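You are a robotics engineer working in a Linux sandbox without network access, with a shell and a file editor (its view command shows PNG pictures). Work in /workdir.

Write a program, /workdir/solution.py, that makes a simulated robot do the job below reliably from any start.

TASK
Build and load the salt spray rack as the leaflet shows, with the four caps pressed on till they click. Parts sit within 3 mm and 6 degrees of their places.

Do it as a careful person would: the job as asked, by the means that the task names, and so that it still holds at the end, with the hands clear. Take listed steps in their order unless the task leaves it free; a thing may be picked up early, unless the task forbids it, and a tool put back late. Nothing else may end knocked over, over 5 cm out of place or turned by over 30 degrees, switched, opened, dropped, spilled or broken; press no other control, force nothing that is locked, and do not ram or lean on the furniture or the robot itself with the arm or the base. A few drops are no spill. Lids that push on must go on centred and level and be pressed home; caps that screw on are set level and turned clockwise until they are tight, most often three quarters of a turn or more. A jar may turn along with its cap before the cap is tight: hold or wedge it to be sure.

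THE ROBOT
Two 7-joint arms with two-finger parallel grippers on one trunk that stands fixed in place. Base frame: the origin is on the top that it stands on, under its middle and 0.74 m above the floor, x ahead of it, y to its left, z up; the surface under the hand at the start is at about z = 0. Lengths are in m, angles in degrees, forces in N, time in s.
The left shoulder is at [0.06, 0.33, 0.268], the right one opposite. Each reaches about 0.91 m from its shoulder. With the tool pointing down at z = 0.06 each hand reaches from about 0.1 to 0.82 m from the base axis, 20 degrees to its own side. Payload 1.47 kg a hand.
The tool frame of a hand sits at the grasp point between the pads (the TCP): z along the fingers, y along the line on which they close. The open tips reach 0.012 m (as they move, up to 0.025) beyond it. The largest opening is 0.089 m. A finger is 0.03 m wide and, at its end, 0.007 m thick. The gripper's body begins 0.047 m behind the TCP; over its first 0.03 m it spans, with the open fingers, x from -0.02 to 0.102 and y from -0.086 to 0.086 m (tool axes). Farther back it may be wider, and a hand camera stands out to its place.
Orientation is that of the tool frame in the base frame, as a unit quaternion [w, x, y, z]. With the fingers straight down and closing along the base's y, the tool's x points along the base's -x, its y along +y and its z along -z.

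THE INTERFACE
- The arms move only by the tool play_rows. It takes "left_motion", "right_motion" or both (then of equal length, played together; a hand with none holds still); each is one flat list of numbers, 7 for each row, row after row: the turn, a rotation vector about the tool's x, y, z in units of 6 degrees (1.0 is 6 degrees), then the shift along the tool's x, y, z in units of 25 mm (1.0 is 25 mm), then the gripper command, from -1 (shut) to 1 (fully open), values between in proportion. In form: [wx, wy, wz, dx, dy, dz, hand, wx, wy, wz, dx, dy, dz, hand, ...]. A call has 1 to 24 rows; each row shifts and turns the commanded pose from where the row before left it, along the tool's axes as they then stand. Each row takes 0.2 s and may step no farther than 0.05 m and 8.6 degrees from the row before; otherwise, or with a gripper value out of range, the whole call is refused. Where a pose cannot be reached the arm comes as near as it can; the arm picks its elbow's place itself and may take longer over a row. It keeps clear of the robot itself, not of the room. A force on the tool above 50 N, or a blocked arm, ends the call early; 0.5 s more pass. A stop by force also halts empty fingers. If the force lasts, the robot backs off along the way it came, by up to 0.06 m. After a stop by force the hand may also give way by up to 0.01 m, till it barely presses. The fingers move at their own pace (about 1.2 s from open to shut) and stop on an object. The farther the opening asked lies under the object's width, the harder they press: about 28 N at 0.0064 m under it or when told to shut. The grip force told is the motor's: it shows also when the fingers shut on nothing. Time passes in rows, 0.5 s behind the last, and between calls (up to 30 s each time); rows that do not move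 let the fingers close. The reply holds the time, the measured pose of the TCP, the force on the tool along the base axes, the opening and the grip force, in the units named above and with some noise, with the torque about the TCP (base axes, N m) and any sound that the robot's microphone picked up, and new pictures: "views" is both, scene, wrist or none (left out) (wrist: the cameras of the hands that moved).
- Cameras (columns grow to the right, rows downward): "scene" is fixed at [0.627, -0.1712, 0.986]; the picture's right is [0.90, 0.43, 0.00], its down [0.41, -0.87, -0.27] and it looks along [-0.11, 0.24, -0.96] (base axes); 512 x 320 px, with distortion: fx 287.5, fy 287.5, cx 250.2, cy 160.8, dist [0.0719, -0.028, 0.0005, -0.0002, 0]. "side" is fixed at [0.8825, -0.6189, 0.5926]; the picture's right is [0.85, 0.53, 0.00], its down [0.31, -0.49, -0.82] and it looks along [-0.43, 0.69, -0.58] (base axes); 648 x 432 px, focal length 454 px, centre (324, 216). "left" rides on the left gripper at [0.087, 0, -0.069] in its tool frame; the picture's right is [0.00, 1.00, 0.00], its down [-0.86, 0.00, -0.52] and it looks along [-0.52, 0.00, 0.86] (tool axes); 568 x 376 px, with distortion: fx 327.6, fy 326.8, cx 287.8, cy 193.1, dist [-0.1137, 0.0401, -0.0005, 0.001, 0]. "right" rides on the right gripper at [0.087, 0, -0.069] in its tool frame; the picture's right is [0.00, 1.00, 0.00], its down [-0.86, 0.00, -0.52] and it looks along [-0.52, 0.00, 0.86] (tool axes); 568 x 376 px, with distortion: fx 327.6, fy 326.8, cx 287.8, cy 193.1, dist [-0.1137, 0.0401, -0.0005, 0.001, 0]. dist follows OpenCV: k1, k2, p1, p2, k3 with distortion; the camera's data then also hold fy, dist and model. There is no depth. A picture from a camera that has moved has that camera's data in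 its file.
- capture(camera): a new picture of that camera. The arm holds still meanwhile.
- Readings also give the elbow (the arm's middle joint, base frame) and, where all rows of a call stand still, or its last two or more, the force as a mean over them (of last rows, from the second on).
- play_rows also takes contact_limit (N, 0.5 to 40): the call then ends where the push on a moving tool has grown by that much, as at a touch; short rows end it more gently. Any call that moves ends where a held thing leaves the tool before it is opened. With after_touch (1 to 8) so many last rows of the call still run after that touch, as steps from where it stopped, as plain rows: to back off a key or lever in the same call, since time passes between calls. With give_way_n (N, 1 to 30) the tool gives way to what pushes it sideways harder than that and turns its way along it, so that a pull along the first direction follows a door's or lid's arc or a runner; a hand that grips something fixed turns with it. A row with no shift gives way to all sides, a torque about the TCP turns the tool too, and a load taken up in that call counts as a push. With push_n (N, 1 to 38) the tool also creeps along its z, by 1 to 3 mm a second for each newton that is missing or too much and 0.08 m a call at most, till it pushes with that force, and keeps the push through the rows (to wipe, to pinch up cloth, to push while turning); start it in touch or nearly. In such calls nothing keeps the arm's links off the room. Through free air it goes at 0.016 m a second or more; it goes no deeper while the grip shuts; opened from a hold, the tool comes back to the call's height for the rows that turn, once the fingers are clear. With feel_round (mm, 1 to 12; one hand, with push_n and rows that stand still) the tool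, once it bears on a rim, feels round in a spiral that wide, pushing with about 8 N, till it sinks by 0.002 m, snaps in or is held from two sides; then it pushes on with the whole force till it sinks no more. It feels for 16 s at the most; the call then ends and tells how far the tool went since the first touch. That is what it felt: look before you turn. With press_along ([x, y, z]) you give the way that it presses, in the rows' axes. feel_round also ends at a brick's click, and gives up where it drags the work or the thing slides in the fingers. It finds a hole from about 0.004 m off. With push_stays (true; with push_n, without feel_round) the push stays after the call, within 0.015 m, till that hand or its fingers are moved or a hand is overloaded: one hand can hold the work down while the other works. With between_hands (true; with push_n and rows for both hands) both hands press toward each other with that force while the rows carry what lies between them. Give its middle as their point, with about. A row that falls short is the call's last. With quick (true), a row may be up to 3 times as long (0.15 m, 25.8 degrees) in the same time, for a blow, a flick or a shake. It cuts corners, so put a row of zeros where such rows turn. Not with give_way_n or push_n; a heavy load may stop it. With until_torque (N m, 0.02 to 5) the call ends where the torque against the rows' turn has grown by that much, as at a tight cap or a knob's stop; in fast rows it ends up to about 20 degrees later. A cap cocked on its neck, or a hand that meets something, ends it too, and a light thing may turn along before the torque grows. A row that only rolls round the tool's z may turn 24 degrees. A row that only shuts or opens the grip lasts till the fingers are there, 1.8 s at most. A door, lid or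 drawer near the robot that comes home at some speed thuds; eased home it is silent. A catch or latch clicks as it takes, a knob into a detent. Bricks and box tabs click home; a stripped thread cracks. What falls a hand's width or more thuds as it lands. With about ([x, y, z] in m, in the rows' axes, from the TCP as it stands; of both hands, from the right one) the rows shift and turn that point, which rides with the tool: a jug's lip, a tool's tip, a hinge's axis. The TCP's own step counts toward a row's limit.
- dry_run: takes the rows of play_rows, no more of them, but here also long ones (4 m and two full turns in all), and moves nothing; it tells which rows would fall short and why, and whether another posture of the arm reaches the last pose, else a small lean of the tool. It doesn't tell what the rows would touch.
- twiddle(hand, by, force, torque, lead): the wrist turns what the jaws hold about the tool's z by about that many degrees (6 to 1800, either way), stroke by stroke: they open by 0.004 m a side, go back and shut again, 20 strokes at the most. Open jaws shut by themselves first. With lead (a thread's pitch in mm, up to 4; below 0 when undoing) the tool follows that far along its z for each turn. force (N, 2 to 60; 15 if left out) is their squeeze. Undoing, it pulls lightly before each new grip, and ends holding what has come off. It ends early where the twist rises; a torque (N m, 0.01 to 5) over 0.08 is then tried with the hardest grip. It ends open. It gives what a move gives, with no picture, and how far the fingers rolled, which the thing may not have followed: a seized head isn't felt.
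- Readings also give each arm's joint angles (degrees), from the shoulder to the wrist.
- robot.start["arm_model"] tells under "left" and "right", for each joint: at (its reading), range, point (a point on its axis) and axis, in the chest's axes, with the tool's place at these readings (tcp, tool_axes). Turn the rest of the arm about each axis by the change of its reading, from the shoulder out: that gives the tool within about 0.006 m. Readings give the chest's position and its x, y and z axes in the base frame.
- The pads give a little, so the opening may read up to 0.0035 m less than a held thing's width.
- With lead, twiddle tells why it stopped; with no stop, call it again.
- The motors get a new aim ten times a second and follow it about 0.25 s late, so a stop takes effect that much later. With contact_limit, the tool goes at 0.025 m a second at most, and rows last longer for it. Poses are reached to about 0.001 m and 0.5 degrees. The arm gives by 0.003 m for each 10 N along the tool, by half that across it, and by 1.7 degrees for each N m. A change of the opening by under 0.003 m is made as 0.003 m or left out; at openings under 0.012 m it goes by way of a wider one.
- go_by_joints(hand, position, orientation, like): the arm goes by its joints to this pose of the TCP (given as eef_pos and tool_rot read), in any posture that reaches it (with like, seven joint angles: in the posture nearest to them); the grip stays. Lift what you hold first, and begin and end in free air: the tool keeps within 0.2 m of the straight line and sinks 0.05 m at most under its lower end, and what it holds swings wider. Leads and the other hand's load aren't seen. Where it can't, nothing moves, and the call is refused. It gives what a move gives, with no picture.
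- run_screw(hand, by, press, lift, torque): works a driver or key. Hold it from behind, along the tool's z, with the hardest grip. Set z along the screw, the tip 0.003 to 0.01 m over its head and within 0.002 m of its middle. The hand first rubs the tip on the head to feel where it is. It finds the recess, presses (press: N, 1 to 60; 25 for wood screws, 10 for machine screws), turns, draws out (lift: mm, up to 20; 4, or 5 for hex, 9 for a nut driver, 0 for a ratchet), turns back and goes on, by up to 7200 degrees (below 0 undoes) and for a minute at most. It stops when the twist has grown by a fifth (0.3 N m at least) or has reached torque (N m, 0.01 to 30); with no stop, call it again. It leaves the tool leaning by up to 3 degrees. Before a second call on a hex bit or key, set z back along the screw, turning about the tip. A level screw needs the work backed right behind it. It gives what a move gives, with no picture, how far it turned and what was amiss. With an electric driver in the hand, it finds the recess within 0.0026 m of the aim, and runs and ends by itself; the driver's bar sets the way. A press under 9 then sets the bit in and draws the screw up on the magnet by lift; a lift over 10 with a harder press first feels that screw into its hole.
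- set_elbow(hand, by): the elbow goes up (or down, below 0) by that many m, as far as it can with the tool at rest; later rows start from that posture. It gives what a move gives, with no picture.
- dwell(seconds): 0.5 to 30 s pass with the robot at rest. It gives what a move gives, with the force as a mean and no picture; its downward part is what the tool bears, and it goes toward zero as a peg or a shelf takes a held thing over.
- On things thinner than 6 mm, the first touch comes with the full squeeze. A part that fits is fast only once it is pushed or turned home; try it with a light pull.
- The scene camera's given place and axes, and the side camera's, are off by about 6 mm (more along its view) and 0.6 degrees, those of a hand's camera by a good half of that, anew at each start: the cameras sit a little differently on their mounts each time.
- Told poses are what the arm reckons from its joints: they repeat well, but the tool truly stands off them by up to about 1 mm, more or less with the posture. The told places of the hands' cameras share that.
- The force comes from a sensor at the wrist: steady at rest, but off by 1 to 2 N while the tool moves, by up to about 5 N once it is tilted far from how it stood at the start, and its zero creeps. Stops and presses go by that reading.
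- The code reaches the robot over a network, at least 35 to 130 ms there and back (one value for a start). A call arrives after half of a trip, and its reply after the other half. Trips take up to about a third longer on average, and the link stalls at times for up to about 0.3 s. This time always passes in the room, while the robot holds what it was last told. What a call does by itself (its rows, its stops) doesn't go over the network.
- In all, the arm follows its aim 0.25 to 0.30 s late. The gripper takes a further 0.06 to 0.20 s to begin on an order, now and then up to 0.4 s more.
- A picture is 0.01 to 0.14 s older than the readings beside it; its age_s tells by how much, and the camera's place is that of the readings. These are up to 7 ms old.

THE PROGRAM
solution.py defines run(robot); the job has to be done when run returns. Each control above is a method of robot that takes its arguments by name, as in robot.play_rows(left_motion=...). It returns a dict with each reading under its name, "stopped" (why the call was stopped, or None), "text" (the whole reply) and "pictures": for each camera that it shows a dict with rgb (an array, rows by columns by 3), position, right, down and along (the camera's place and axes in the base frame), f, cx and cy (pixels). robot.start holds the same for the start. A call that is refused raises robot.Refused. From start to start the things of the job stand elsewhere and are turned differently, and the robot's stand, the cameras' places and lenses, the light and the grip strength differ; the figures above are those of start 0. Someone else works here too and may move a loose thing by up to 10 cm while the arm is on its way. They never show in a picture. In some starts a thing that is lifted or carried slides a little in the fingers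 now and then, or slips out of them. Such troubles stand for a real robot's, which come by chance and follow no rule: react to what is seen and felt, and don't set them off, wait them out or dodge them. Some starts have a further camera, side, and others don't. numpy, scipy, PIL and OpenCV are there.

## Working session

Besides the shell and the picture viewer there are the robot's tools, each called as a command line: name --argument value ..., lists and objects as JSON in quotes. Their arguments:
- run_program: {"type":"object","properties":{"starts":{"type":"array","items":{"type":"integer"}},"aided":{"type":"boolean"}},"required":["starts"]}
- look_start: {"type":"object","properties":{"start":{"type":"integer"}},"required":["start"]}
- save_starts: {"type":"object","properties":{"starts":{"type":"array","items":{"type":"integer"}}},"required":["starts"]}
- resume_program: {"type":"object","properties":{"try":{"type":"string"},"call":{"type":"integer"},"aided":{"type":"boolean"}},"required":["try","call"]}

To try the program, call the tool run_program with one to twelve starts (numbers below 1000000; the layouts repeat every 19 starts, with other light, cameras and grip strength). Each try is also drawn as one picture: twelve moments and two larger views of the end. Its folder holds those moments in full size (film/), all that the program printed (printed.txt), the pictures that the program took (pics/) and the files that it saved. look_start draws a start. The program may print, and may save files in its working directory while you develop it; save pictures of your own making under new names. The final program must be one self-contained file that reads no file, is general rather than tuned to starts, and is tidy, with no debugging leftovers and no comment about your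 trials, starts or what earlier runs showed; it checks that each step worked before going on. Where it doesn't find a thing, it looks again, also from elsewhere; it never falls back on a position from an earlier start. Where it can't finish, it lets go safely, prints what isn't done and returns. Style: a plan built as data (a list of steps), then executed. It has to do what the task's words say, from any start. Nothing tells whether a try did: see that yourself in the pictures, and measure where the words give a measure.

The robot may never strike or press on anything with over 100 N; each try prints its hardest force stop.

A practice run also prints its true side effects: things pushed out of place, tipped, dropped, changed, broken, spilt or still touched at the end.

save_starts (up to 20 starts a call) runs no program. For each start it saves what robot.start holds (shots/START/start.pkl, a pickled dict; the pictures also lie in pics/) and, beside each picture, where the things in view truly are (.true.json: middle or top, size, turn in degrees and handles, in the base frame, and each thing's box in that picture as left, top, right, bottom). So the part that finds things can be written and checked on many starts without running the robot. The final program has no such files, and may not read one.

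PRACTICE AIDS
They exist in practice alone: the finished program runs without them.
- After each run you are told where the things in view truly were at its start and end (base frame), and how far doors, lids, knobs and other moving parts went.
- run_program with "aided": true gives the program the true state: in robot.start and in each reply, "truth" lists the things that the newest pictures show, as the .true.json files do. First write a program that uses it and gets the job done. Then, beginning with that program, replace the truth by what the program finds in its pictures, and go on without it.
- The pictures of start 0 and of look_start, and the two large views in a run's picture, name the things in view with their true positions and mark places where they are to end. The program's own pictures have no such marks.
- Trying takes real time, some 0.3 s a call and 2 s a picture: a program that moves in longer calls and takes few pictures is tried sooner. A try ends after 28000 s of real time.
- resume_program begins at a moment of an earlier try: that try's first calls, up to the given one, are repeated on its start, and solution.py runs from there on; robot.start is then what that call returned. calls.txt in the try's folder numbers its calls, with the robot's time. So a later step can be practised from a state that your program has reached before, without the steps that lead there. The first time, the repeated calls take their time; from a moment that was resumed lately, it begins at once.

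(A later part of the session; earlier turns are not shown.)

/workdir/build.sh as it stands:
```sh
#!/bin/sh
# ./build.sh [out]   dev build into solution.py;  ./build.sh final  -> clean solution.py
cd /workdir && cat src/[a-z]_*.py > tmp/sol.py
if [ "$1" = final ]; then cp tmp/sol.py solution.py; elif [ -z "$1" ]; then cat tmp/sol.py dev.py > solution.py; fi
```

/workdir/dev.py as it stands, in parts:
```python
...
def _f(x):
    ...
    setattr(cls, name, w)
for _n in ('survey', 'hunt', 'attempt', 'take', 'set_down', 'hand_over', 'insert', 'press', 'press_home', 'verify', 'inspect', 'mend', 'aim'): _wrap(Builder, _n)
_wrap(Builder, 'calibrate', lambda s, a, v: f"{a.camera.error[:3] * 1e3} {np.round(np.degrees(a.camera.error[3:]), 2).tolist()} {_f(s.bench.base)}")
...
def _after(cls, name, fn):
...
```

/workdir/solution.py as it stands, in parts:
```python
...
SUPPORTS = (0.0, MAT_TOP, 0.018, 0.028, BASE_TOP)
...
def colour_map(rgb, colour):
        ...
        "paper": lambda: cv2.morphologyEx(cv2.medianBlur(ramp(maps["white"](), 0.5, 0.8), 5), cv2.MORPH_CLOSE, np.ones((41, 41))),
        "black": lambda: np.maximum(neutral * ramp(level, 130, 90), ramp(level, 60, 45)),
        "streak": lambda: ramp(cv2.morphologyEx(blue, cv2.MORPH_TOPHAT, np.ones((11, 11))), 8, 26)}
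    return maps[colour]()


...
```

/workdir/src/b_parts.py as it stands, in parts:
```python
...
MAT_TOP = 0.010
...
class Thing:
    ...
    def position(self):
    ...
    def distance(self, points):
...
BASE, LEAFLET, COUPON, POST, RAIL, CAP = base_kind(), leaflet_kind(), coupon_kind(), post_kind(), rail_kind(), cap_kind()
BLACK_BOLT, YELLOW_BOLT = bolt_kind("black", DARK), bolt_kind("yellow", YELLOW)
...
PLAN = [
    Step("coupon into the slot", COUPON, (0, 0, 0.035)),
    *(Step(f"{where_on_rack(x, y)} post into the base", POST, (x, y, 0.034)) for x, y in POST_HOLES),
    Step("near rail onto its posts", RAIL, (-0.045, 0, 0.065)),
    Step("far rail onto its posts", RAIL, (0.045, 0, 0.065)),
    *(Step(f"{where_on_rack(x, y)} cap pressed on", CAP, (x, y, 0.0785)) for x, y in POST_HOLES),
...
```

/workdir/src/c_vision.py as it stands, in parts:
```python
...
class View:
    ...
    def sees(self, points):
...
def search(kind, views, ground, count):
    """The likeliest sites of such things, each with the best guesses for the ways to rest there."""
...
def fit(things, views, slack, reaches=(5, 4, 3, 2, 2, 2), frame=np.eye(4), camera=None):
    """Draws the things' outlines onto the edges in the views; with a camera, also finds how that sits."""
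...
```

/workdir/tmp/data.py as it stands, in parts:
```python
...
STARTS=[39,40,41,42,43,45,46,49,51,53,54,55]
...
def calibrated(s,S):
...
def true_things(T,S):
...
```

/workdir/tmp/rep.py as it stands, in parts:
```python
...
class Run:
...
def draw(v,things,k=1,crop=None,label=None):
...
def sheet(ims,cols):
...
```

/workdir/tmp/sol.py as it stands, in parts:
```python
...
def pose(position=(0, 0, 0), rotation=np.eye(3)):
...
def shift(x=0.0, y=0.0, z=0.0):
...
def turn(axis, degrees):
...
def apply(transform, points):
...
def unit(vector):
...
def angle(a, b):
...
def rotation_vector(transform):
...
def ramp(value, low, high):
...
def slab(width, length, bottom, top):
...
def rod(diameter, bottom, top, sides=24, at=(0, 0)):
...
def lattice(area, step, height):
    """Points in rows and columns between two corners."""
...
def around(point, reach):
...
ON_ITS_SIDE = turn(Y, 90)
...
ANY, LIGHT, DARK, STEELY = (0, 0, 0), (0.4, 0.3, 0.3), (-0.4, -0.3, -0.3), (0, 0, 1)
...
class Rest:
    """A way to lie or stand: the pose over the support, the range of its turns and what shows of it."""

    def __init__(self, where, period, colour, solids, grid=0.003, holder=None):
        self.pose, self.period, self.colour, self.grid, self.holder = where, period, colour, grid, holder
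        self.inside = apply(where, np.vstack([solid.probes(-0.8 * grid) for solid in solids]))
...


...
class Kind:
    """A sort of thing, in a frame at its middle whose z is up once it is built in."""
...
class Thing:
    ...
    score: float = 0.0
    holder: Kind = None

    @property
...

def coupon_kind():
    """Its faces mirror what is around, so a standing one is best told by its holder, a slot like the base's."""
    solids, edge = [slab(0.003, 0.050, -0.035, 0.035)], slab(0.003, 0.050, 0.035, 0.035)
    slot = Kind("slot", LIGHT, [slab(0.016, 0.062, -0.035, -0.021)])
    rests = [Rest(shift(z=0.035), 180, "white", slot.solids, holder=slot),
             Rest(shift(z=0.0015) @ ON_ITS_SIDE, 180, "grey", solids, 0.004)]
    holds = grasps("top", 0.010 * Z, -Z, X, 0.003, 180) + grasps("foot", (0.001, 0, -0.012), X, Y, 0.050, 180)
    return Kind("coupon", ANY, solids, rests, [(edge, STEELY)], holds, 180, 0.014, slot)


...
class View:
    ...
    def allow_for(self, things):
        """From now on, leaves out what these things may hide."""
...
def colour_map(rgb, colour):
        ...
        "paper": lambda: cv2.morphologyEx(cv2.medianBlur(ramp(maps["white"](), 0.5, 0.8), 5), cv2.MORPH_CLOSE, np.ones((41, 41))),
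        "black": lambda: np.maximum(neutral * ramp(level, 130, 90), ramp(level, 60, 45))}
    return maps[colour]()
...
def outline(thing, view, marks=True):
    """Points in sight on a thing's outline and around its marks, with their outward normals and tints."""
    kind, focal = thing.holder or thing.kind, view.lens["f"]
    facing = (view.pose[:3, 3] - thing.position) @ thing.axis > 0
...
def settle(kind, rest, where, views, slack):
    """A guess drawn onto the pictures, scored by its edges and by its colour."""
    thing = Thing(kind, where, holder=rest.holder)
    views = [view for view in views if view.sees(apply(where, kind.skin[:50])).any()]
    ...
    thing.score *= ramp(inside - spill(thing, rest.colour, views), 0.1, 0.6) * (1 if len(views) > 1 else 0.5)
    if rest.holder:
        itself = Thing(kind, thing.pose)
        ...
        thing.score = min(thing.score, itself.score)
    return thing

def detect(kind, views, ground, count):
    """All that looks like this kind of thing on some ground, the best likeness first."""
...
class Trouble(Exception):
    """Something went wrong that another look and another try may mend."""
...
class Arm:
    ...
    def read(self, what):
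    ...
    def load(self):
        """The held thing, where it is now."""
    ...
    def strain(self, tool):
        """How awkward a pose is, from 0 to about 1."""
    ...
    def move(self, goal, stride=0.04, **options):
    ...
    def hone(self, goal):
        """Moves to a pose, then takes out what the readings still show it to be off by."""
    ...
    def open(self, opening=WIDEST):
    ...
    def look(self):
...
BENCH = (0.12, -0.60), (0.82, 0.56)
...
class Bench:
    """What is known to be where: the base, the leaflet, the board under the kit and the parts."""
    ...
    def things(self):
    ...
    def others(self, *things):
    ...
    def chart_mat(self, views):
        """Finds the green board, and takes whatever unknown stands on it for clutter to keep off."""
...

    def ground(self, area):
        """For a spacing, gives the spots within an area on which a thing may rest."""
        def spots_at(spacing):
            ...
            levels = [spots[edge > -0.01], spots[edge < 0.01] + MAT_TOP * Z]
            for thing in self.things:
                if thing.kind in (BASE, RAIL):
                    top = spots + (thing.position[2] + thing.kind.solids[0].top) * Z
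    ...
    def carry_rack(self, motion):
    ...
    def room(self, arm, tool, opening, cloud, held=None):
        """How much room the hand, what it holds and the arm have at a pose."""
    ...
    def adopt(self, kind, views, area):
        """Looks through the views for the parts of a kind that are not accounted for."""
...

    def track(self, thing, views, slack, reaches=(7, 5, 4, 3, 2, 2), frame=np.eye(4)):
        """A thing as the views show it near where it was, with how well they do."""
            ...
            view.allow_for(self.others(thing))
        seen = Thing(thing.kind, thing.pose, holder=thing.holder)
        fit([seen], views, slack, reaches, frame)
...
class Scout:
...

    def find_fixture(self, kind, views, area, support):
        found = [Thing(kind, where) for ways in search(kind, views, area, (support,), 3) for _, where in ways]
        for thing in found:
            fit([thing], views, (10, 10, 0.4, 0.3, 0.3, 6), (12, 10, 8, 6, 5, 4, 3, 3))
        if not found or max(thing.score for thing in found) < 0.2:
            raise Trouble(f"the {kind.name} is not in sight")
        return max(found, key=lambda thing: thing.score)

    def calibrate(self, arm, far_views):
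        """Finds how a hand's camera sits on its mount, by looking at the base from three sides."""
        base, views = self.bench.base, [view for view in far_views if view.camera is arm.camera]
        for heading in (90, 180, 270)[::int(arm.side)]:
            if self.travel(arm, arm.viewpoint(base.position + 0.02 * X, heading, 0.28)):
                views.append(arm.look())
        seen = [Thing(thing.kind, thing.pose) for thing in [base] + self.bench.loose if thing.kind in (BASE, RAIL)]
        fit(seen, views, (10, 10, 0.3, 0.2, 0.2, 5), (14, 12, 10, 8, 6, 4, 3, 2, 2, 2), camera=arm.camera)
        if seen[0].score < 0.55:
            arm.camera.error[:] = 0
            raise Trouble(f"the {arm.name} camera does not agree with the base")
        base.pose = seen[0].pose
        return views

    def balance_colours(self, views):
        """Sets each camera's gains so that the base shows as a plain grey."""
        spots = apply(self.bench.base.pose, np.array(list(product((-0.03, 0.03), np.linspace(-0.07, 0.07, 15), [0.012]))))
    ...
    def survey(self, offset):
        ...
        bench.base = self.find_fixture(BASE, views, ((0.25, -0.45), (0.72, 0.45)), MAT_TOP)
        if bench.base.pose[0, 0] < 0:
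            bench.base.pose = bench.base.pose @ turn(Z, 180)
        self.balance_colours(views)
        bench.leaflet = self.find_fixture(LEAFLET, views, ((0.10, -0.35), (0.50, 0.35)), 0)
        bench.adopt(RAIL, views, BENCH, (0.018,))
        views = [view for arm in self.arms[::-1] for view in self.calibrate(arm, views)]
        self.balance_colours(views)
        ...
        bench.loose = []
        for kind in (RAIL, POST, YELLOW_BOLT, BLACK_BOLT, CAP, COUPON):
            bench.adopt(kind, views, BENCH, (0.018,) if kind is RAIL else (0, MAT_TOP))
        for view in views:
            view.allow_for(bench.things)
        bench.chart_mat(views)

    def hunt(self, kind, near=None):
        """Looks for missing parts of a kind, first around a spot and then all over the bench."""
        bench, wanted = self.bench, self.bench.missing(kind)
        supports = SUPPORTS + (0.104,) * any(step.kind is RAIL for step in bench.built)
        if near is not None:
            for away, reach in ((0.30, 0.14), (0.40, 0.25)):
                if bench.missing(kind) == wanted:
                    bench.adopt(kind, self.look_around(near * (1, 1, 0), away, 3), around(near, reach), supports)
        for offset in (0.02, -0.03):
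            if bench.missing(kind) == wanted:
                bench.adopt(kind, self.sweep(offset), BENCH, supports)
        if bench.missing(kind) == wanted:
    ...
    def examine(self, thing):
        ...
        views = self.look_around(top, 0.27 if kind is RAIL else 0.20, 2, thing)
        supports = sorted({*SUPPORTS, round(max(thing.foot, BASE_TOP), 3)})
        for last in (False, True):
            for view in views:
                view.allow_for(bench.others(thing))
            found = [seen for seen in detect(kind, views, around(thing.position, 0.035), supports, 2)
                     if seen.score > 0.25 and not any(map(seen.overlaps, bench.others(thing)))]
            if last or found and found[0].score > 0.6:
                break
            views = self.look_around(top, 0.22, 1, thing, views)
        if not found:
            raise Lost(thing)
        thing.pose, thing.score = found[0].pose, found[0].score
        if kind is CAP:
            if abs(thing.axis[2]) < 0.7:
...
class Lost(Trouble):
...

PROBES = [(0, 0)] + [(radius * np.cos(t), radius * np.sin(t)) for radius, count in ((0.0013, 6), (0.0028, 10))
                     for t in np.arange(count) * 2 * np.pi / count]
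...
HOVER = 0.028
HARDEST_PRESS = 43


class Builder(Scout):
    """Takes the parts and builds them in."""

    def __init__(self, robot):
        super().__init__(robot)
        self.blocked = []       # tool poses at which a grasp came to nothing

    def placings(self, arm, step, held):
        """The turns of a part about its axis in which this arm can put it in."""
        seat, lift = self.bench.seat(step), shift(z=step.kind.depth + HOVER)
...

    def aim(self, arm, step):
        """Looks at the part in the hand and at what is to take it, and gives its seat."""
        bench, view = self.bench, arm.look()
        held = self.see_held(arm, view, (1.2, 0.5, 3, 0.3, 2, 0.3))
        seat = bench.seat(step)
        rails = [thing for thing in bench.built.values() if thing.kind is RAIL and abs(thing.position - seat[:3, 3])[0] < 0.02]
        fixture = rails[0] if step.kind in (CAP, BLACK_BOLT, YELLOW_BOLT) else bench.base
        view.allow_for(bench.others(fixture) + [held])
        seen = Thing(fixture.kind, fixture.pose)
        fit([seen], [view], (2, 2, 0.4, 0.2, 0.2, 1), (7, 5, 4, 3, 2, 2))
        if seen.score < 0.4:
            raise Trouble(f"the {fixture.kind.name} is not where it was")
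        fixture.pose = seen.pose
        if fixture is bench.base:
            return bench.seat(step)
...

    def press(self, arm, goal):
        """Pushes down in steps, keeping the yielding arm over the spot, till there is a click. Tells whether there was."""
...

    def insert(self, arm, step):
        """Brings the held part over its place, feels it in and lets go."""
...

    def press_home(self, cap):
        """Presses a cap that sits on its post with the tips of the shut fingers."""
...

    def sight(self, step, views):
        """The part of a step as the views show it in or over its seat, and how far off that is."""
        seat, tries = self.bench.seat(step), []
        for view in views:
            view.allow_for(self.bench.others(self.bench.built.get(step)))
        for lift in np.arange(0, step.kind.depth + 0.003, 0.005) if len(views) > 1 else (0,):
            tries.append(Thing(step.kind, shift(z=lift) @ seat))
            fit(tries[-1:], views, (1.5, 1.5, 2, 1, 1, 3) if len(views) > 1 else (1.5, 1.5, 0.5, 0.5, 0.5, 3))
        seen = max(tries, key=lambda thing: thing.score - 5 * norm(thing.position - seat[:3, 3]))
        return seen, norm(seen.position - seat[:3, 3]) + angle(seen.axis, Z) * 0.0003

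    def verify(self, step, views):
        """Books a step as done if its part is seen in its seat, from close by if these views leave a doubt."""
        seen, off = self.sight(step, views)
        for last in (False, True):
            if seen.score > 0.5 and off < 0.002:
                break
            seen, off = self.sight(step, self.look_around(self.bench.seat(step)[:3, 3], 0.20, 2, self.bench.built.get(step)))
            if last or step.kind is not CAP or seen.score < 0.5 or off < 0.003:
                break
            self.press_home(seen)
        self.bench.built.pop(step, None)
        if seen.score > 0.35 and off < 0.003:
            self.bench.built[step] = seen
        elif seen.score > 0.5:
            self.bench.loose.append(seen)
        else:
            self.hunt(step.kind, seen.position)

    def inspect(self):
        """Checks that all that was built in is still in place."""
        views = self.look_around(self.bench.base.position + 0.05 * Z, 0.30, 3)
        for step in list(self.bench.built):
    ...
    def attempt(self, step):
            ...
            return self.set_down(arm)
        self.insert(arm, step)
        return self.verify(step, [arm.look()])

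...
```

View /workdir/tmp/v.png

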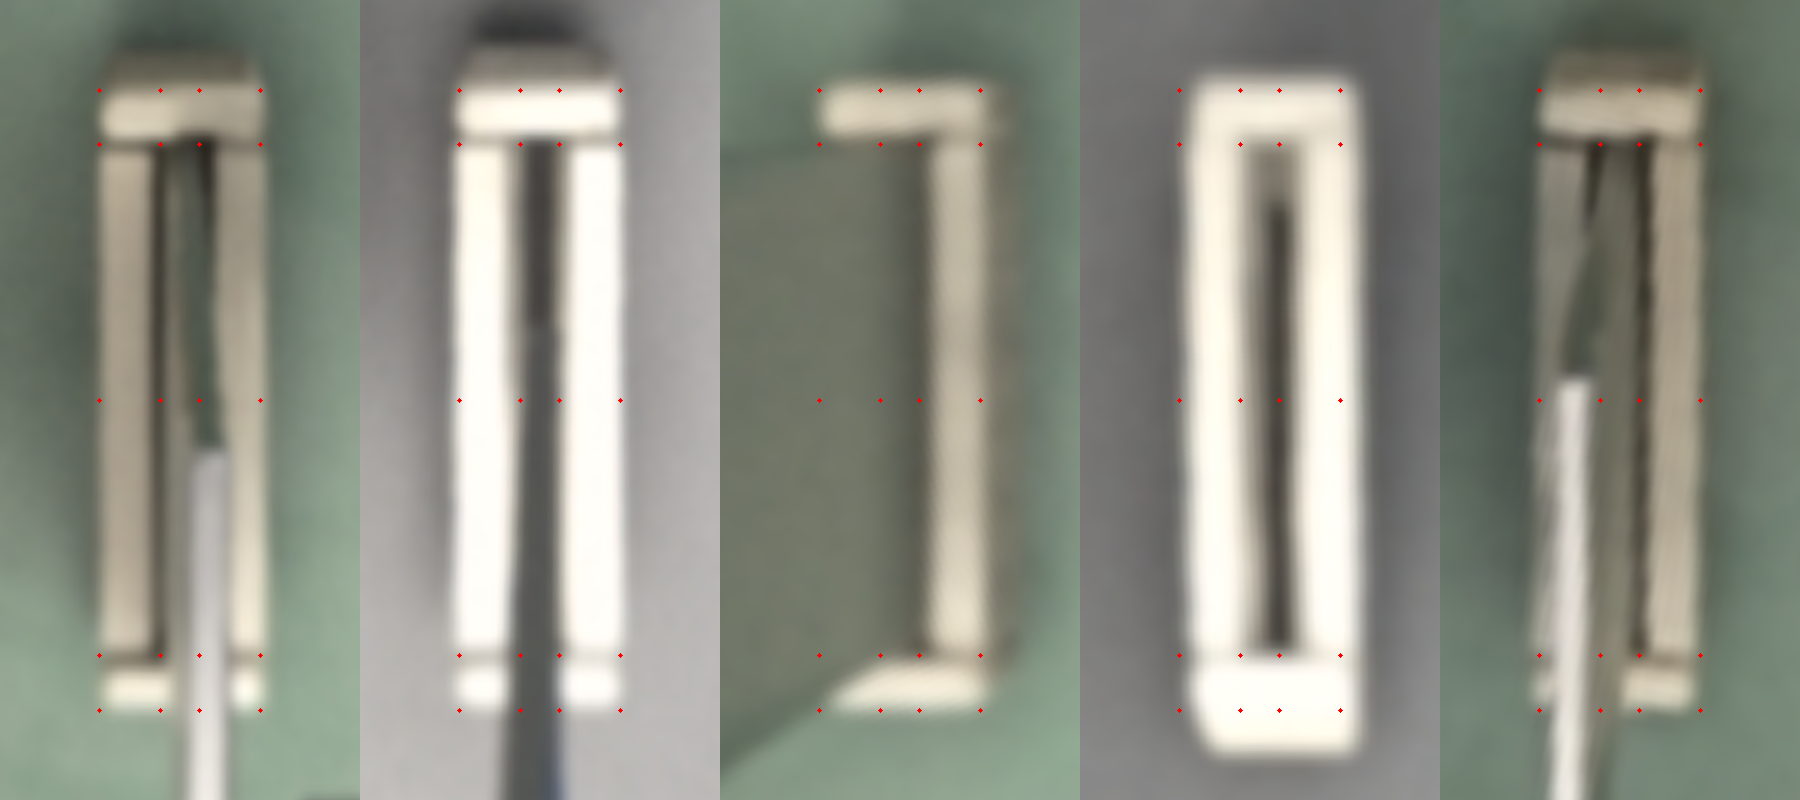

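```bash
cd /workdir && cat > tmp/ed.py <<'EOF'
def sub(f,a,b,n=1):
    f={'A':'a_geometry','B':'b_parts','C':'c_vision','D':'d_arm','E':'e_bench','F':'f_job','G':'g_build'}.get(f,f)
    f=f if '.' in f else f'/workdir/src/{f}.py'
    s=open(f).read(); assert s.count(a)==n,(f,a,s.count(a)); open(f,'w').write(s.replace(a,b))
def between(f,a,b,new):
    f={'A':'a_geometry','B':'b_parts','C':'c_vision','D':'d_arm','E':'e_bench','F':'f_job','G':'g_build'}.get(f,f)
    f=f if '.' in f else f'/workdir/src/{f}.py'
    s=open(f).read(); assert s.count(a)==1,(f,a,s.count(a)); i=s.index(a); j=s.index(b,i+1) if b else len(s); open(f,'w').write(s[:i]+new+s[j:])
EOF
cd tmp && python3 - <<'EOF'
from ed import *
between('B','def coupon_kind','    holds =','''def coupon_kind():
    """Its faces mirror what is around, so a standing one is known by its bright top edge and by its holder."""
    solids, edge = [slab(0.003, 0.050, -0.035, 0.035)], slab(0.003, 0.050, 0.035, 0.035)
    rim, slit = slab(0.016, 0.062, -0.021, -0.021), slab(0.005, 0.052, -0.021, -0.021)
    slot = Kind("slot", LIGHT, [rim], marks=[(slit, DARK)])
    in_holder = Kind("coupon in its holder", ANY, [slab(0.003, 0.050, -0.021, 0.035), rim], marks=[(edge, STEELY)])
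    rests = [Rest(shift(z=0.035), 180, "streak", [edge], 0.002, in_holder),
             Rest(shift(z=0.0015) @ ON_ITS_SIDE, 180, "grey", solids, 0.004)]
''')
sub('B','grid=0.003, holder=None)','grid=0.003, looks=None)')
sub('B','self.grid, self.holder = where, period, colour, grid, holder','self.grid, self.looks = where, period, colour, grid, looks')
sub('B','    holder: Kind = None\n','    looks: Kind = None      # what shows of it, if that is more than its own shape\n')
sub('C','thing.holder or','thing.looks or')
sub('C','holder=rest.holder','looks=rest.looks')
between('C','    if rest.holder:','    return thing','')
sub('C','''ramp(level, 60, 45))}''','''ramp(level, 60, 45)),
        "streak": lambda: ramp(cv2.morphologyEx(blue, cv2.MORPH_TOPHAT, np.ones((11, 11))), 8, 26)}''')
sub('E','holder=thing.holder','looks=thing.looks')
EOF
cat > t10.py <<'EOF'
from data import *
import sol as S,time
np.set_printoptions(precision=1,suppress=True,linewidth=200)
for s in [int(a) for a in sys.argv[1:]] or STARTS:
    V,T,O,cams=calibrated(s,S); TT=true_things(T,S); u=[t for t in TT if t.kind is S.COUPON][0]
    sv=[v for v in V if v.tag=='survey']; t0=time.time()
    b=S.Bench(); b.base=S.Thing(S.BASE,S.pose(O+(0,0,.022))); b.leaflet=S.Thing(S.LEAFLET,S.pose(O+(-.179,-.044,.133))@S.turn(S.Y,-29.5))
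    b.chart_mat(sv); print(s,end=' '); b.loose=[t for t in TT if t is not u and t.t['tilt']==0 and t.kind is not S.RAIL]+[S.Thing(S.RAIL,S.pose(O+(x,0,.023))) for x in (.113,.175)]
    for vs,area in ((sv,S.BENCH),([v for v in V if 'coupon' in v.tag],S.around(u.position,.035))):
        for v in vs: v.allow_for(b.things)
        F=S.detect(S.COUPON,vs,b.ground(area),4)
        print('|',*[f"{t.score:.2f}{'H' if t.looks else 'L'}"+(f"{(t.position-u.position)*1e3}" if np.linalg.norm(t.position-u.position)<.02 else '') for t in F],end=' ')
    print('%.0fs'%(time.time()-t0),flush=True)
EOF
../build.sh x; export OMP_NUM_THREADS=1; (python3 t10.py 39 40 41 42 43 45 > o1.txt &  python3 t10.py 46 49 51 53 54 55 > o2.txt; wait); cat o1.txt o2.txt
```

```text
39 | 0.87H[ 0.2  0.8 -1.2] 0.59L 0.48L 0.11L | 0.91H[ 0.4  0.4 -0.5] 4s
40 | 0.86H[ 0.3  1.  -1.2] 0.48L 0.32L 0.09L | 0.96H[-0.3 -0.3 -0.8] 4s
41 | 0.73H[-0.5 -1.1  0.6] 0.17L 0.12L 0.08L | 0.97H[-0.3 -0.1 -0.1] 4s
42 | 0.60L 0.22H 0.22H 0.18L | 0.82H[-0.7  0.5  0.9] 4s
43 | 0.96H[-0.   0.2  0.2] 0.46L 0.30L 0.19L | 0.94H[-0.1 -0.1 -0.3] 4s
45 | 0.35L 0.31L 0.14L 0.12L | 0.97H[-0.4  0.6  0.2] 4s
46 | 0.95H[ 1.1  1.  -1.4] 0.53L 0.41L 0.15L | 0.97H[ 1.5  0.3 -0.1] 4s
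49 | 0.95H[-0.4  0.4 -0.2] 0.56L 0.46L 0.20L | 0.95H[-0.1  0.6  0.3] 4s
51 | 0.84H[-0.8  0.8 -0. ] 0.59L 0.20L 0.10L | 0.91H[-0.9  0.2  0.7] 4s
53 | 0.56L 0.52L 0.23H 0.09L | 0.88H[-0.2  0.3 -0.3] 4s
54 | 0.90H[-0.5  0.8 -0.1] 0.25L 0.20L 0.10L | 0.94H[-0.6  0.5 -0.2] 4s
55 | 0.93H[-0.3 -0.3  0. ] 0.44L 0.26L 0.09L | 0.95H[-0.3  0.4 -0.8] 4s
```

```bash
cd /workdir/tmp && python3 - <<'EOF'
from ed import *
sub('B','''    rests = [Rest(shift(z=0.035), 180, "streak", [edge], 0.002, in_holder),
''','''    rests = [Rest(shift(z=0.035), 180, "streak", [edge], 0.002, in_holder),
             Rest(shift(z=0.035), 180, "streak", [rim], 0.003, in_holder),
''')
EOF
../build.sh x; export OMP_NUM_THREADS=1; (python3 t10.py 39 40 41 42 43 45 > o1.txt &  python3 t10.py 46 49 51 53 54 55 > o2.txt; wait); cat o1.txt o2.txt
cat > t8.py <<'EOF'
from data import *
import rep, sol as S
out=[]
for s in (42,45,53):
    V,T,O,cams=calibrated(s,S); TT=true_things(T,S); c=[t for t in TT if t.kind is S.COUPON][0]
    c.looks=S.COUPON.rests[0].looks
    vs=[v for v in V if v.sees(c.position[None]-[0,0,.03])[0] and (v.tag=='survey')][:5]
    while len(vs)<5: vs.append(vs[0])
    for v in vs:
        v.n=v.tag[:6]
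        out.append(rep.draw(v,[c],2,(c.position,280,280)))
sheet(out,5)
EOF
python3 t8.py
```

```text
39 | 0.87H[ 0.2  0.8 -1.2] 0.59L 0.48L 0.10H | 0.91H[ 0.4  0.4 -0.5] 4s
40 | 0.86H[ 0.3  1.  -1.2] 0.48L 0.32L 0.25H | 0.96H[-0.3 -0.3 -0.8] 4s
41 | 0.73H[-0.5 -1.1  0.6] 0.17L 0.12L 0.08L | 0.97H[-0.3 -0.1 -0.1] 4s
42 | 0.60L 0.22H 0.22H 0.18L | 0.82H[-0.7  0.5  0.9] 4s
43 | 0.96H[-0.   0.2  0.2] 0.46L 0.30L 0.19L | 0.94H[-0.1 -0.1 -0.3] 4s
45 | 0.35L 0.31L 0.14L 0.12L | 0.97H[-0.4  0.6  0.2] 5s
46 | 0.95H[ 1.1  1.  -1.4] 0.53L 0.47H 0.41L | 0.97H[ 1.5  0.3 -0.1] 4s
49 | 0.95H[-0.4  0.4 -0.2] 0.56L 0.46L 0.17H | 0.95H[-0.1  0.6  0.3] 4s
51 | 0.84H[-0.8  0.8 -0. ] 0.59L 0.46H 0.20L | 0.91H[-0.9  0.2  0.7] 4s
53 | 0.56L 0.52L 0.25H 0.23H | 0.88H[-0.2  0.3 -0.3] 4s
54 | 0.90H[-0.5  0.8 -0.1] 0.25L 0.20L 0.10L | 0.94H[-0.6  0.5 -0.2] 4s
55 | 0.93H[-0.3 -0.3  0. ] 0.44L 0.26L 0.09L | 0.95H[-0.3  0.4 -0.8] 4s
```

View /workdir/tmp/v.png

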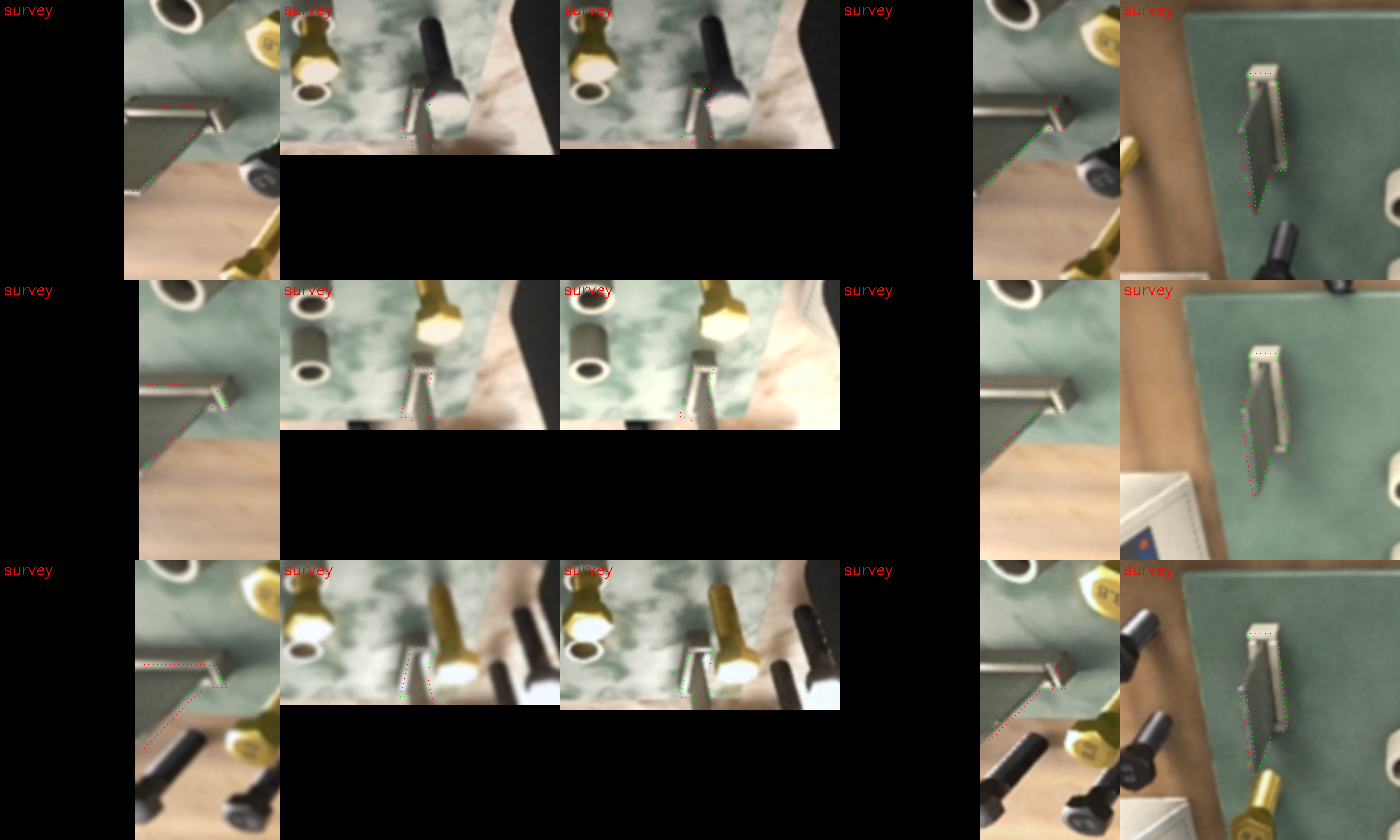

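```bash
cd /workdir/tmp && python3 - <<'EOF'
from ed import *
sub('B','''             Rest(shift(z=0.035), 180, "streak", [rim], 0.003, in_holder),
''','')
# ---- scout
between('F','    def find_fixture','    def calibrate','''    def find_fixture(self, kind, views, area, support):
        sites = search(kind, views, lambda spacing: lattice(area, spacing, support).reshape(-1, 3), 3)
        found = [Thing(kind, where) for ways in sites for _, where in ways]
        for thing in found:
            fit([thing], views, (10, 10, 0.4, 0.3, 0.3, 6), (12, 10, 8, 6, 5, 4, 3, 3))
        if not found or max(thing.score for thing in found) < 0.2:
            raise Trouble(f"the {kind.name} is not in sight")
        best = max(found, key=lambda thing: thing.score)
        if kind is BASE and best.pose[0, 0] < 0:
            best.pose = best.pose @ turn(Z, 180)
        return best

    def find_rack(self):
        """Looks whether the base, with all that is on it, still stands where it did, and follows it if not."""
        bench = self.bench
        views = self.look_around(bench.base.position, 0.36, 3)
        seen = bench.track(bench.base, views, LEVEL)
        if seen.score < 0.6:
            for view in views:
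                view.allow_for([])
            seen = max(seen, self.find_fixture(BASE, views, around(seen.position, 0.15), MAT_TOP), key=lambda thing: thing.score)
        bench.carry_rack(seen.pose @ inv(bench.base.pose))

''')
sub('F','''        if bench.base.pose[0, 0] < 0:
            bench.base.pose = bench.base.pose @ turn(Z, 180)
''','')
sub('F','''        bench.adopt(RAIL, views, BENCH, (0.018,))
''','''        bench.chart_mat(views)
        bench.adopt(RAIL, views, BENCH)
''')
sub('F','''        for kind in (RAIL, POST, YELLOW_BOLT, BLACK_BOLT, CAP, COUPON):
            bench.adopt(kind, views, BENCH, (0.018,) if kind is RAIL else (0, MAT_TOP))
        for view in views:
            view.allow_for(bench.things)
''','''        for kind in (RAIL, POST, YELLOW_BOLT, BLACK_BOLT, CAP, COUPON):
            bench.adopt(kind, views, BENCH)
''')
sub('F','''        supports = SUPPORTS + (0.104,) * any(step.kind is RAIL for step in bench.built)
''','')
sub('F','around(near, reach), supports)','around(near, reach))')
sub('F','BENCH, supports)','BENCH)')
between('F','        supports = sorted({*SUPPORTS','        if kind is CAP:','''        for last in (False, True):
            found = bench.recognise(thing, views)
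            if last or found and found.score > 0.6:
                break
            views = self.look_around(top, 0.22, 1, thing, views)
        if not found:
            raise Lost(thing)
        thing.pose, thing.score, thing.looks = found.pose, found.score, found.looks
''')
sub('E','''    def track(self,''','''    def recognise(self, thing, views):
        """A loose part as the views show it at or near its place, or None."""
        for view in views:
            view.allow_for(self.others(thing))
        found = [seen for seen in detect(thing.kind, views, self.ground(around(thing.position, 0.035), thing), 2)
                 if seen.score > 0.25 and not any(map(seen.overlaps, self.others(thing)))]
        if not found or found[0].score < 0.6:
            unmoved = self.track(thing, views, (3, 3, 3, 6, 6, 10))
            found += [unmoved] if unmoved.score > 0.6 else []
        return max(found, key=lambda seen: seen.score, default=None)

    def track(self,''')
sub('E','def ground(self, area):','def ground(self, area, *without):')
sub('E','''            for thing in self.things:
                if thing.kind in (BASE, RAIL):''','''            for thing in self.others(*without):
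                if thing.kind in (BASE, RAIL):''')
# ---- builder
between('G','PROBES = [(0, 0)]','HARDEST_PRESS','''HOVER = 0.036
''')
sub('G','''HARDEST_PRESS = 43

''','''HARDEST_PRESS = 43


def probes(kind, widening):
    """Offsets at which to try a part in its socket: the middle first, then ever farther out."""
    if kind is CAP or not widening:
        return [(0, 0)]
    if kind is COUPON:
        return [(0, 0)] + [(0, side * 0.0011 * (2 * widening - inner)) for inner in (1, 0) for side in (-1, 1)]
    return [(0, 0)] + list(rod(0.0027 * widening, 0, 0, sides=2 + 4 * widening).corners)

''')
between('G','    def aim(self','    def press(self','''    def aim(self, arm, step):
        """Looks at the part in the hand and at what is to take it. Tells whether that was found."""
        bench, view = self.bench, arm.look()
        held = self.see_held(arm, view, (1.2, 0.5, 3, 0.3, 2, 0.3))
        seat = bench.seat(step)
        socket = Thing(step.kind.socket, seat)
        around_it = [thing for thing in bench.things if thing.distance(apply(seat, socket.kind.vertices)).min() > 0.002]
        view.allow_for(around_it + [held])
        fit([socket], [view], (3, 3, 0.2, 0.1, 0.1, 0.5), (10, 8, 6, 4, 3, 2, 2))
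        if socket.score > 0.5:
            bench.carry_rack(socket.pose @ inv(seat))
        return socket.score > 0.5

''')
between('G','    def insert(self','    def press_home','''    def hover(self, arm, step):
        """Brings the held part over its place, or a rail beside it so as to see the posts. Gives the part's turn."""
        seat, cloud = self.bench.seat(step), self.bench.cloud()

        def cost(spin):
            tool = seat @ shift(z=0.006) @ spin @ inv(arm.held.pose)
            facing = unit((seat[:3, 3] - self.bench.base.position) * (1, 1, 0)) @ tool[:3, 0]
            return arm.strain(tool) + 3 * ramp(self.bench.room(arm, tool, arm.grasp.width + 0.011, cloud), 0.012, -0.004) - 0.3 * facing

        for spin in sorted(self.placings(arm, step, arm.held.pose), key=cost)[:4]:
            tool = seat @ shift(z=step.kind.depth + HOVER) @ spin @ inv(arm.held.pose)
            if self.travel(arm, shift(x=0.06) @ tool @ shift(x=0.05) if step.kind is RAIL else tool):
                return spin
        raise Trouble("there is no way to the place")

    def feel_in(self, arm, step, spin, offset):
        """Lowers the held part till it meets something. Tells whether it is in its socket then."""
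        kind, seat = step.kind, self.bench.seat(step)

        def tool(lift):
            return seat @ shift(*offset, lift) @ spin @ inv(arm.held.pose)

        arm.move(pose(tool(0)[:3, 3] * (1, 1, 0) + arm.at[2, 3] * Z, tool(0)[:3, :3]), 0.02)
        arm.hone(tool(kind.depth + 0.005))
        arm.move(tool(-0.006), contact_limit=5)
        if kind is CAP:
            self.press(arm, tool(0))
        if kind is CAP or arm.load.position[2] - seat[2, 3] < kind.depth - 0.007:
            return True
        arm.move(shift(z=0.006) @ arm.at)
        return False

    def insert(self, arm, step):
        """Feels the held part into its place, with a fresh look after each round of tries, and lets go."""
        for widening in range(3):
            spin = self.hover(arm, step)
            if not self.aim(arm, step):
                self.find_rack()
                spin = self.hover(arm, step)
                self.aim(arm, step)
            if any(self.feel_in(arm, step, spin, offset) for offset in probes(step.kind, widening)):
                self.let_go(arm)
                return
        raise Trouble(f"the {step.kind.name} does not go in")

''')
between('G','    def sight(self','    def inspect','''    def sight(self, step, views):
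        """The part of a step as the views show it in or over its seat, and how far it is from having sunk in."""
        seat, tries = self.bench.seat(step), []
        for view in views:
            view.allow_for(self.bench.others(self.bench.built.get(step)))
        for lift in np.arange(0, step.kind.depth + 0.003, 0.005) if len(views) > 1 else (0,):
            tries.append(Thing(step.kind, shift(z=lift) @ seat))
            fit(tries[-1:], views, (1.5, 1.5, 2, 1, 1, 3) if len(views) > 1 else (1.5, 1.5, 0.5, 0.5, 0.5, 3))
        seen = max(tries, key=lambda thing: thing.score - 5 * norm(thing.position - seat[:3, 3]))
        off = seen.position - seat[:3, 3]
        return seen, max(abs(off[2]), norm(off[:2]) / 2, angle(seen.axis, Z) * 0.0006)

    def verify(self, step, views):
        """Books a step as done if its part is seen in its seat, from close by if these views leave a doubt."""
        bench = self.bench
        seen, off = self.sight(step, views)
        for last in (False, True):
            if seen.score > 0.55 and off < 0.0015:
                break
            seen, off = self.sight(step, self.look_around(bench.seat(step)[:3, 3], 0.20, 2, bench.built.get(step)))
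            if last or step.kind is not CAP or seen.score < 0.5 or off < 0.0025:
                break
            self.press_home(seen)
        bench.built.pop(step, None)
        if seen.score > 0.35 and off < 0.003:
            bench.built[step] = seen
        elif seen.score > 0.5:
            bench.loose.append(seen)
        else:
            self.hunt(step.kind, seen.position)

''')
sub('G','''        self.insert(arm, step)
        return self.verify(step, [arm.look()])''','''        self.insert(arm, step)
        return self.verify(step, [] if step.kind is COUPON else [arm.look()])''')
EOF
cd .. && sed -i "s/'inspect', 'mend', 'aim')/'inspect', 'mend', 'aim', 'find_rack', 'feel_in')/" dev.py && cat >> dev.py <<'EOF'
_after(Bench, 'carry_rack', lambda s, r, m: f"{_f(s.base)} by {(s.base.position - apply(inv(m), s.base.position)) * 1e3} yaw {np.degrees(rotation_vector(s.base.pose))[2]:.2f}")
EOF
./build.sh && cd tmp && cat > t7.py <<'EOF'
from rep import *
R=Run('008_start57'); out=[]
for n,i in ((89,0),(122,1),(153,2),(183,3),(214,4)):
    v=R.view(n); b=S.Bench(); b.base=v.things[0]; step=S.PLAN[i]; seat=b.seat(step); s=S.Thing(step.kind.socket,seat)
    v.allow_for([t for t in v.things if t.distance(S.apply(seat,s.kind.vertices)).min()>.002]+[v.held])
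    S.fit([s],[v],(3,3,.2,.1,.1,.5),(10,8,6,4,3,2,2))
    print(n,seat[:3,3]*1e3,s.position*1e3,s.score)
    out.append(draw(v,[s,v.held],3,(s.position+[0,0,-.02],340,340)))
sheet(out,5)
EOF
OMP_NUM_THREADS=1 python3 t7.py
```

```text
89 [439.1   0.4  70.4] [439.8  -0.9  70.4] 0.9478260869565217
122 [394.7 -95.7  69.3] [394.4 -94.9  69.3] 1.0
153 [393.9  94.9  69.4] [394.5  95.2  69.4] 0.9523809523809523
183 [484.9 -94.9  69.3] [484.  -95.   69.3] 1.0
214 [482.8  95.1  69.4] [484.7  95.2  69.4] 1.0Traceback (most recent call last):
  File "<stdin>", line 73, in <module>
  File "/workdir/tmp/ed.py", line 8, in between
    s=open(f).read(); assert s.count(a)==1,(f,a,s.count(a)); i=s.index(a); j=s.index(b,i+1) if b else len(s); open(f,'w').write(s[:i]+new+s[j:])
                             ^^^^^^^^^^^^^
AssertionError: ('/workdir/src/g_build.py', 'PROBES = [(0, 0)]', 2)
```

View /workdir/tmp/v.png

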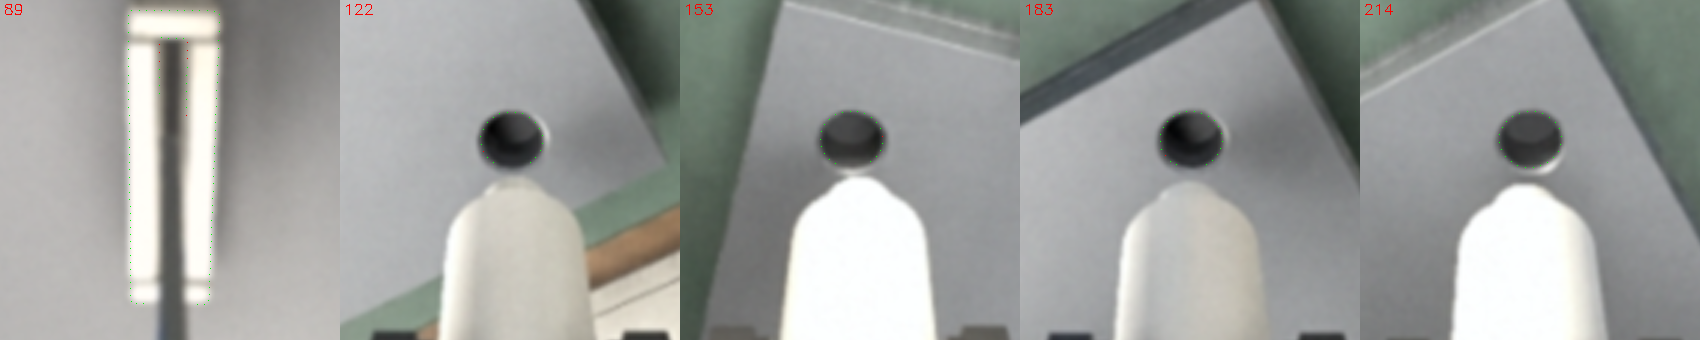

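```bash
cd /workdir/tmp && python3 - <<'EOF'
from ed import *
between('G','\nPROBES = [(0, 0)]','HARDEST_PRESS','''
HOVER = 0.036
''')
sub('G','''HARDEST_PRESS = 43

''','''HARDEST_PRESS = 43


def probes(kind, widening):
    """Offsets at which to try a part in its socket: the middle first, then ever farther out."""
    if kind is CAP or not widening:
        return [(0, 0)]
    if kind is COUPON:
        return [(0, 0)] + [(0, side * 0.0012 * (2 * widening - inner)) for inner in (1, 0) for side in (-1, 1)]
    return [(0, 0)] + list(rod(0.003 * widening, 0, 0, sides=2 + 4 * widening).corners)

''')
between('G','    def aim(self','    def press(self','''    def aim(self, arm, step):
        """Looks at the part in the hand and at what is to take it. Tells whether that was found."""
        bench, view = self.bench, arm.look()
        held = self.see_held(arm, view, (1.2, 0.5, 3, 0.3, 2, 0.3))
        seat = bench.seat(step)
        socket = Thing(step.kind.socket, seat)
        around_it = [thing for thing in bench.things if thing.distance(apply(seat, socket.kind.vertices)).min() > 0.004]
        view.allow_for(around_it + [held])
        fit([socket], [view], (3, 3, 0.2, 0.1, 0.1, 0.5), (10, 8, 6, 4, 3, 2, 2))
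        if socket.score > 0.5:
            bench.carry_rack(socket.pose @ inv(seat))
        return socket.score > 0.5

''')
between('G','    def insert(self','    def press_home','''    def hover(self, arm, step):
        """Brings the held part over its place, or a rail beside it so as to see the posts. Gives the part's turn."""
        seat, cloud = self.bench.seat(step), self.bench.cloud()

        def cost(spin):
            tool = seat @ shift(z=0.006) @ spin @ inv(arm.held.pose)
            facing = unit((seat[:3, 3] - self.bench.base.position) * (1, 1, 0)) @ tool[:3, 0]
            return arm.strain(tool) + 3 * ramp(self.bench.room(arm, tool, arm.grasp.width + 0.011, cloud), 0.012, -0.004) - 0.3 * facing

        for spin in sorted(self.placings(arm, step, arm.held.pose), key=cost)[:4]:
            tool = seat @ shift(z=step.kind.depth + HOVER) @ spin @ inv(arm.held.pose)
            if self.travel(arm, shift(x=0.06) @ tool @ shift(x=0.05) if step.kind is RAIL else tool):
                return spin
        raise Trouble("there is no way to the place")

    def feel_in(self, arm, step, spin, offset):
        """Lowers the held part till it meets something. Tells whether it is in its socket then."""
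        kind, seat = step.kind, self.bench.seat(step)

        def tool(lift):
            return seat @ shift(*offset, lift) @ spin @ inv(arm.held.pose)

        if norm((arm.at - tool(0))[:2, 3]) > 0.01:
            arm.move(tool(kind.depth + HOVER), 0.03)
        arm.hone(tool(kind.depth + 0.005))
        arm.move(tool(-0.006), contact_limit=5)
        if kind is CAP:
            self.press(arm, tool(0))
        if kind is CAP or arm.load.position[2] - seat[2, 3] < kind.depth - 0.007:
            return True
        arm.move(shift(z=0.006) @ arm.at)
        return False

    def insert(self, arm, step):
        """Feels the held part into its place, with a fresh look after each round of tries, and lets go."""
        for widening in range(3):
            spin = self.hover(arm, step)
            if not self.aim(arm, step):
                self.find_rack()
                spin = self.hover(arm, step)
                self.aim(arm, step)
            if any(self.feel_in(arm, step, spin, offset) for offset in probes(step.kind, widening)):
                self.let_go(arm)
                return
        raise Trouble(f"the {step.kind.name} does not go in")

''')
between('G','    def sight(self','    def inspect','''    def sight(self, step, views):
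        """The part of a step as the views show it in or over its seat, and how far it is from having sunk in."""
        seat, tries = self.bench.seat(step), []
        for view in views:
            view.allow_for(self.bench.others(self.bench.built.get(step)))
        for lift in np.arange(0, step.kind.depth + 0.003, 0.005) if len(views) > 1 else (0,):
            tries.append(Thing(step.kind, shift(z=lift) @ seat))
            fit(tries[-1:], views, (1.5, 1.5, 2, 1, 1, 3) if len(views) > 1 else (1.5, 1.5, 0.5, 0.5, 0.5, 3))
        seen = max(tries, key=lambda thing: thing.score - 5 * norm(thing.position - seat[:3, 3]))
        off = seen.position - seat[:3, 3]
        return seen, max(abs(off[2]), norm(off[:2]) / 2, angle(seen.axis, Z) * 0.0006)

    def verify(self, step, views):
        """Books a step as done if its part is seen in its seat, from close by if these views leave a doubt."""
        bench = self.bench
        seen, off = self.sight(step, views)
        for last in (False, True):
            if seen.score > 0.55 and off < 0.0015:
                break
            seen, off = self.sight(step, self.look_around(bench.seat(step)[:3, 3], 0.20, 2, bench.built.get(step)))
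            if last or step.kind is not CAP or seen.score < 0.5 or off < 0.0025:
                break
            self.press_home(seen)
        bench.built.pop(step, None)
        if seen.score > 0.35 and off < 0.003:
            bench.built[step] = seen
        elif seen.score > 0.5:
            bench.loose.append(seen)
        else:
            self.hunt(step.kind, seen.position)

''')
sub('G','''        self.insert(arm, step)
        return self.verify(step, [arm.look()])''','''        self.insert(arm, step)
        return self.verify(step, [] if step.kind is COUPON else [arm.look()])''')
EOF
cd .. && ./build.sh && python3 -c "import solution" && tail -3 dev.py | cut -c1-100
```

```text
    except Exception: _log(_tb.format_exc()); print(_tb.format_exc()[-600:])
    print(f"calls {_S['calls']} pics {_S['pics']} t {_S.get('t')} real {_time.time() - t0:.0f}", _S[
_after(Bench, 'carry_rack', lambda s, r, m: f"{_f(s.base)} by {(s.base.position - apply(inv(m), s.ba
```

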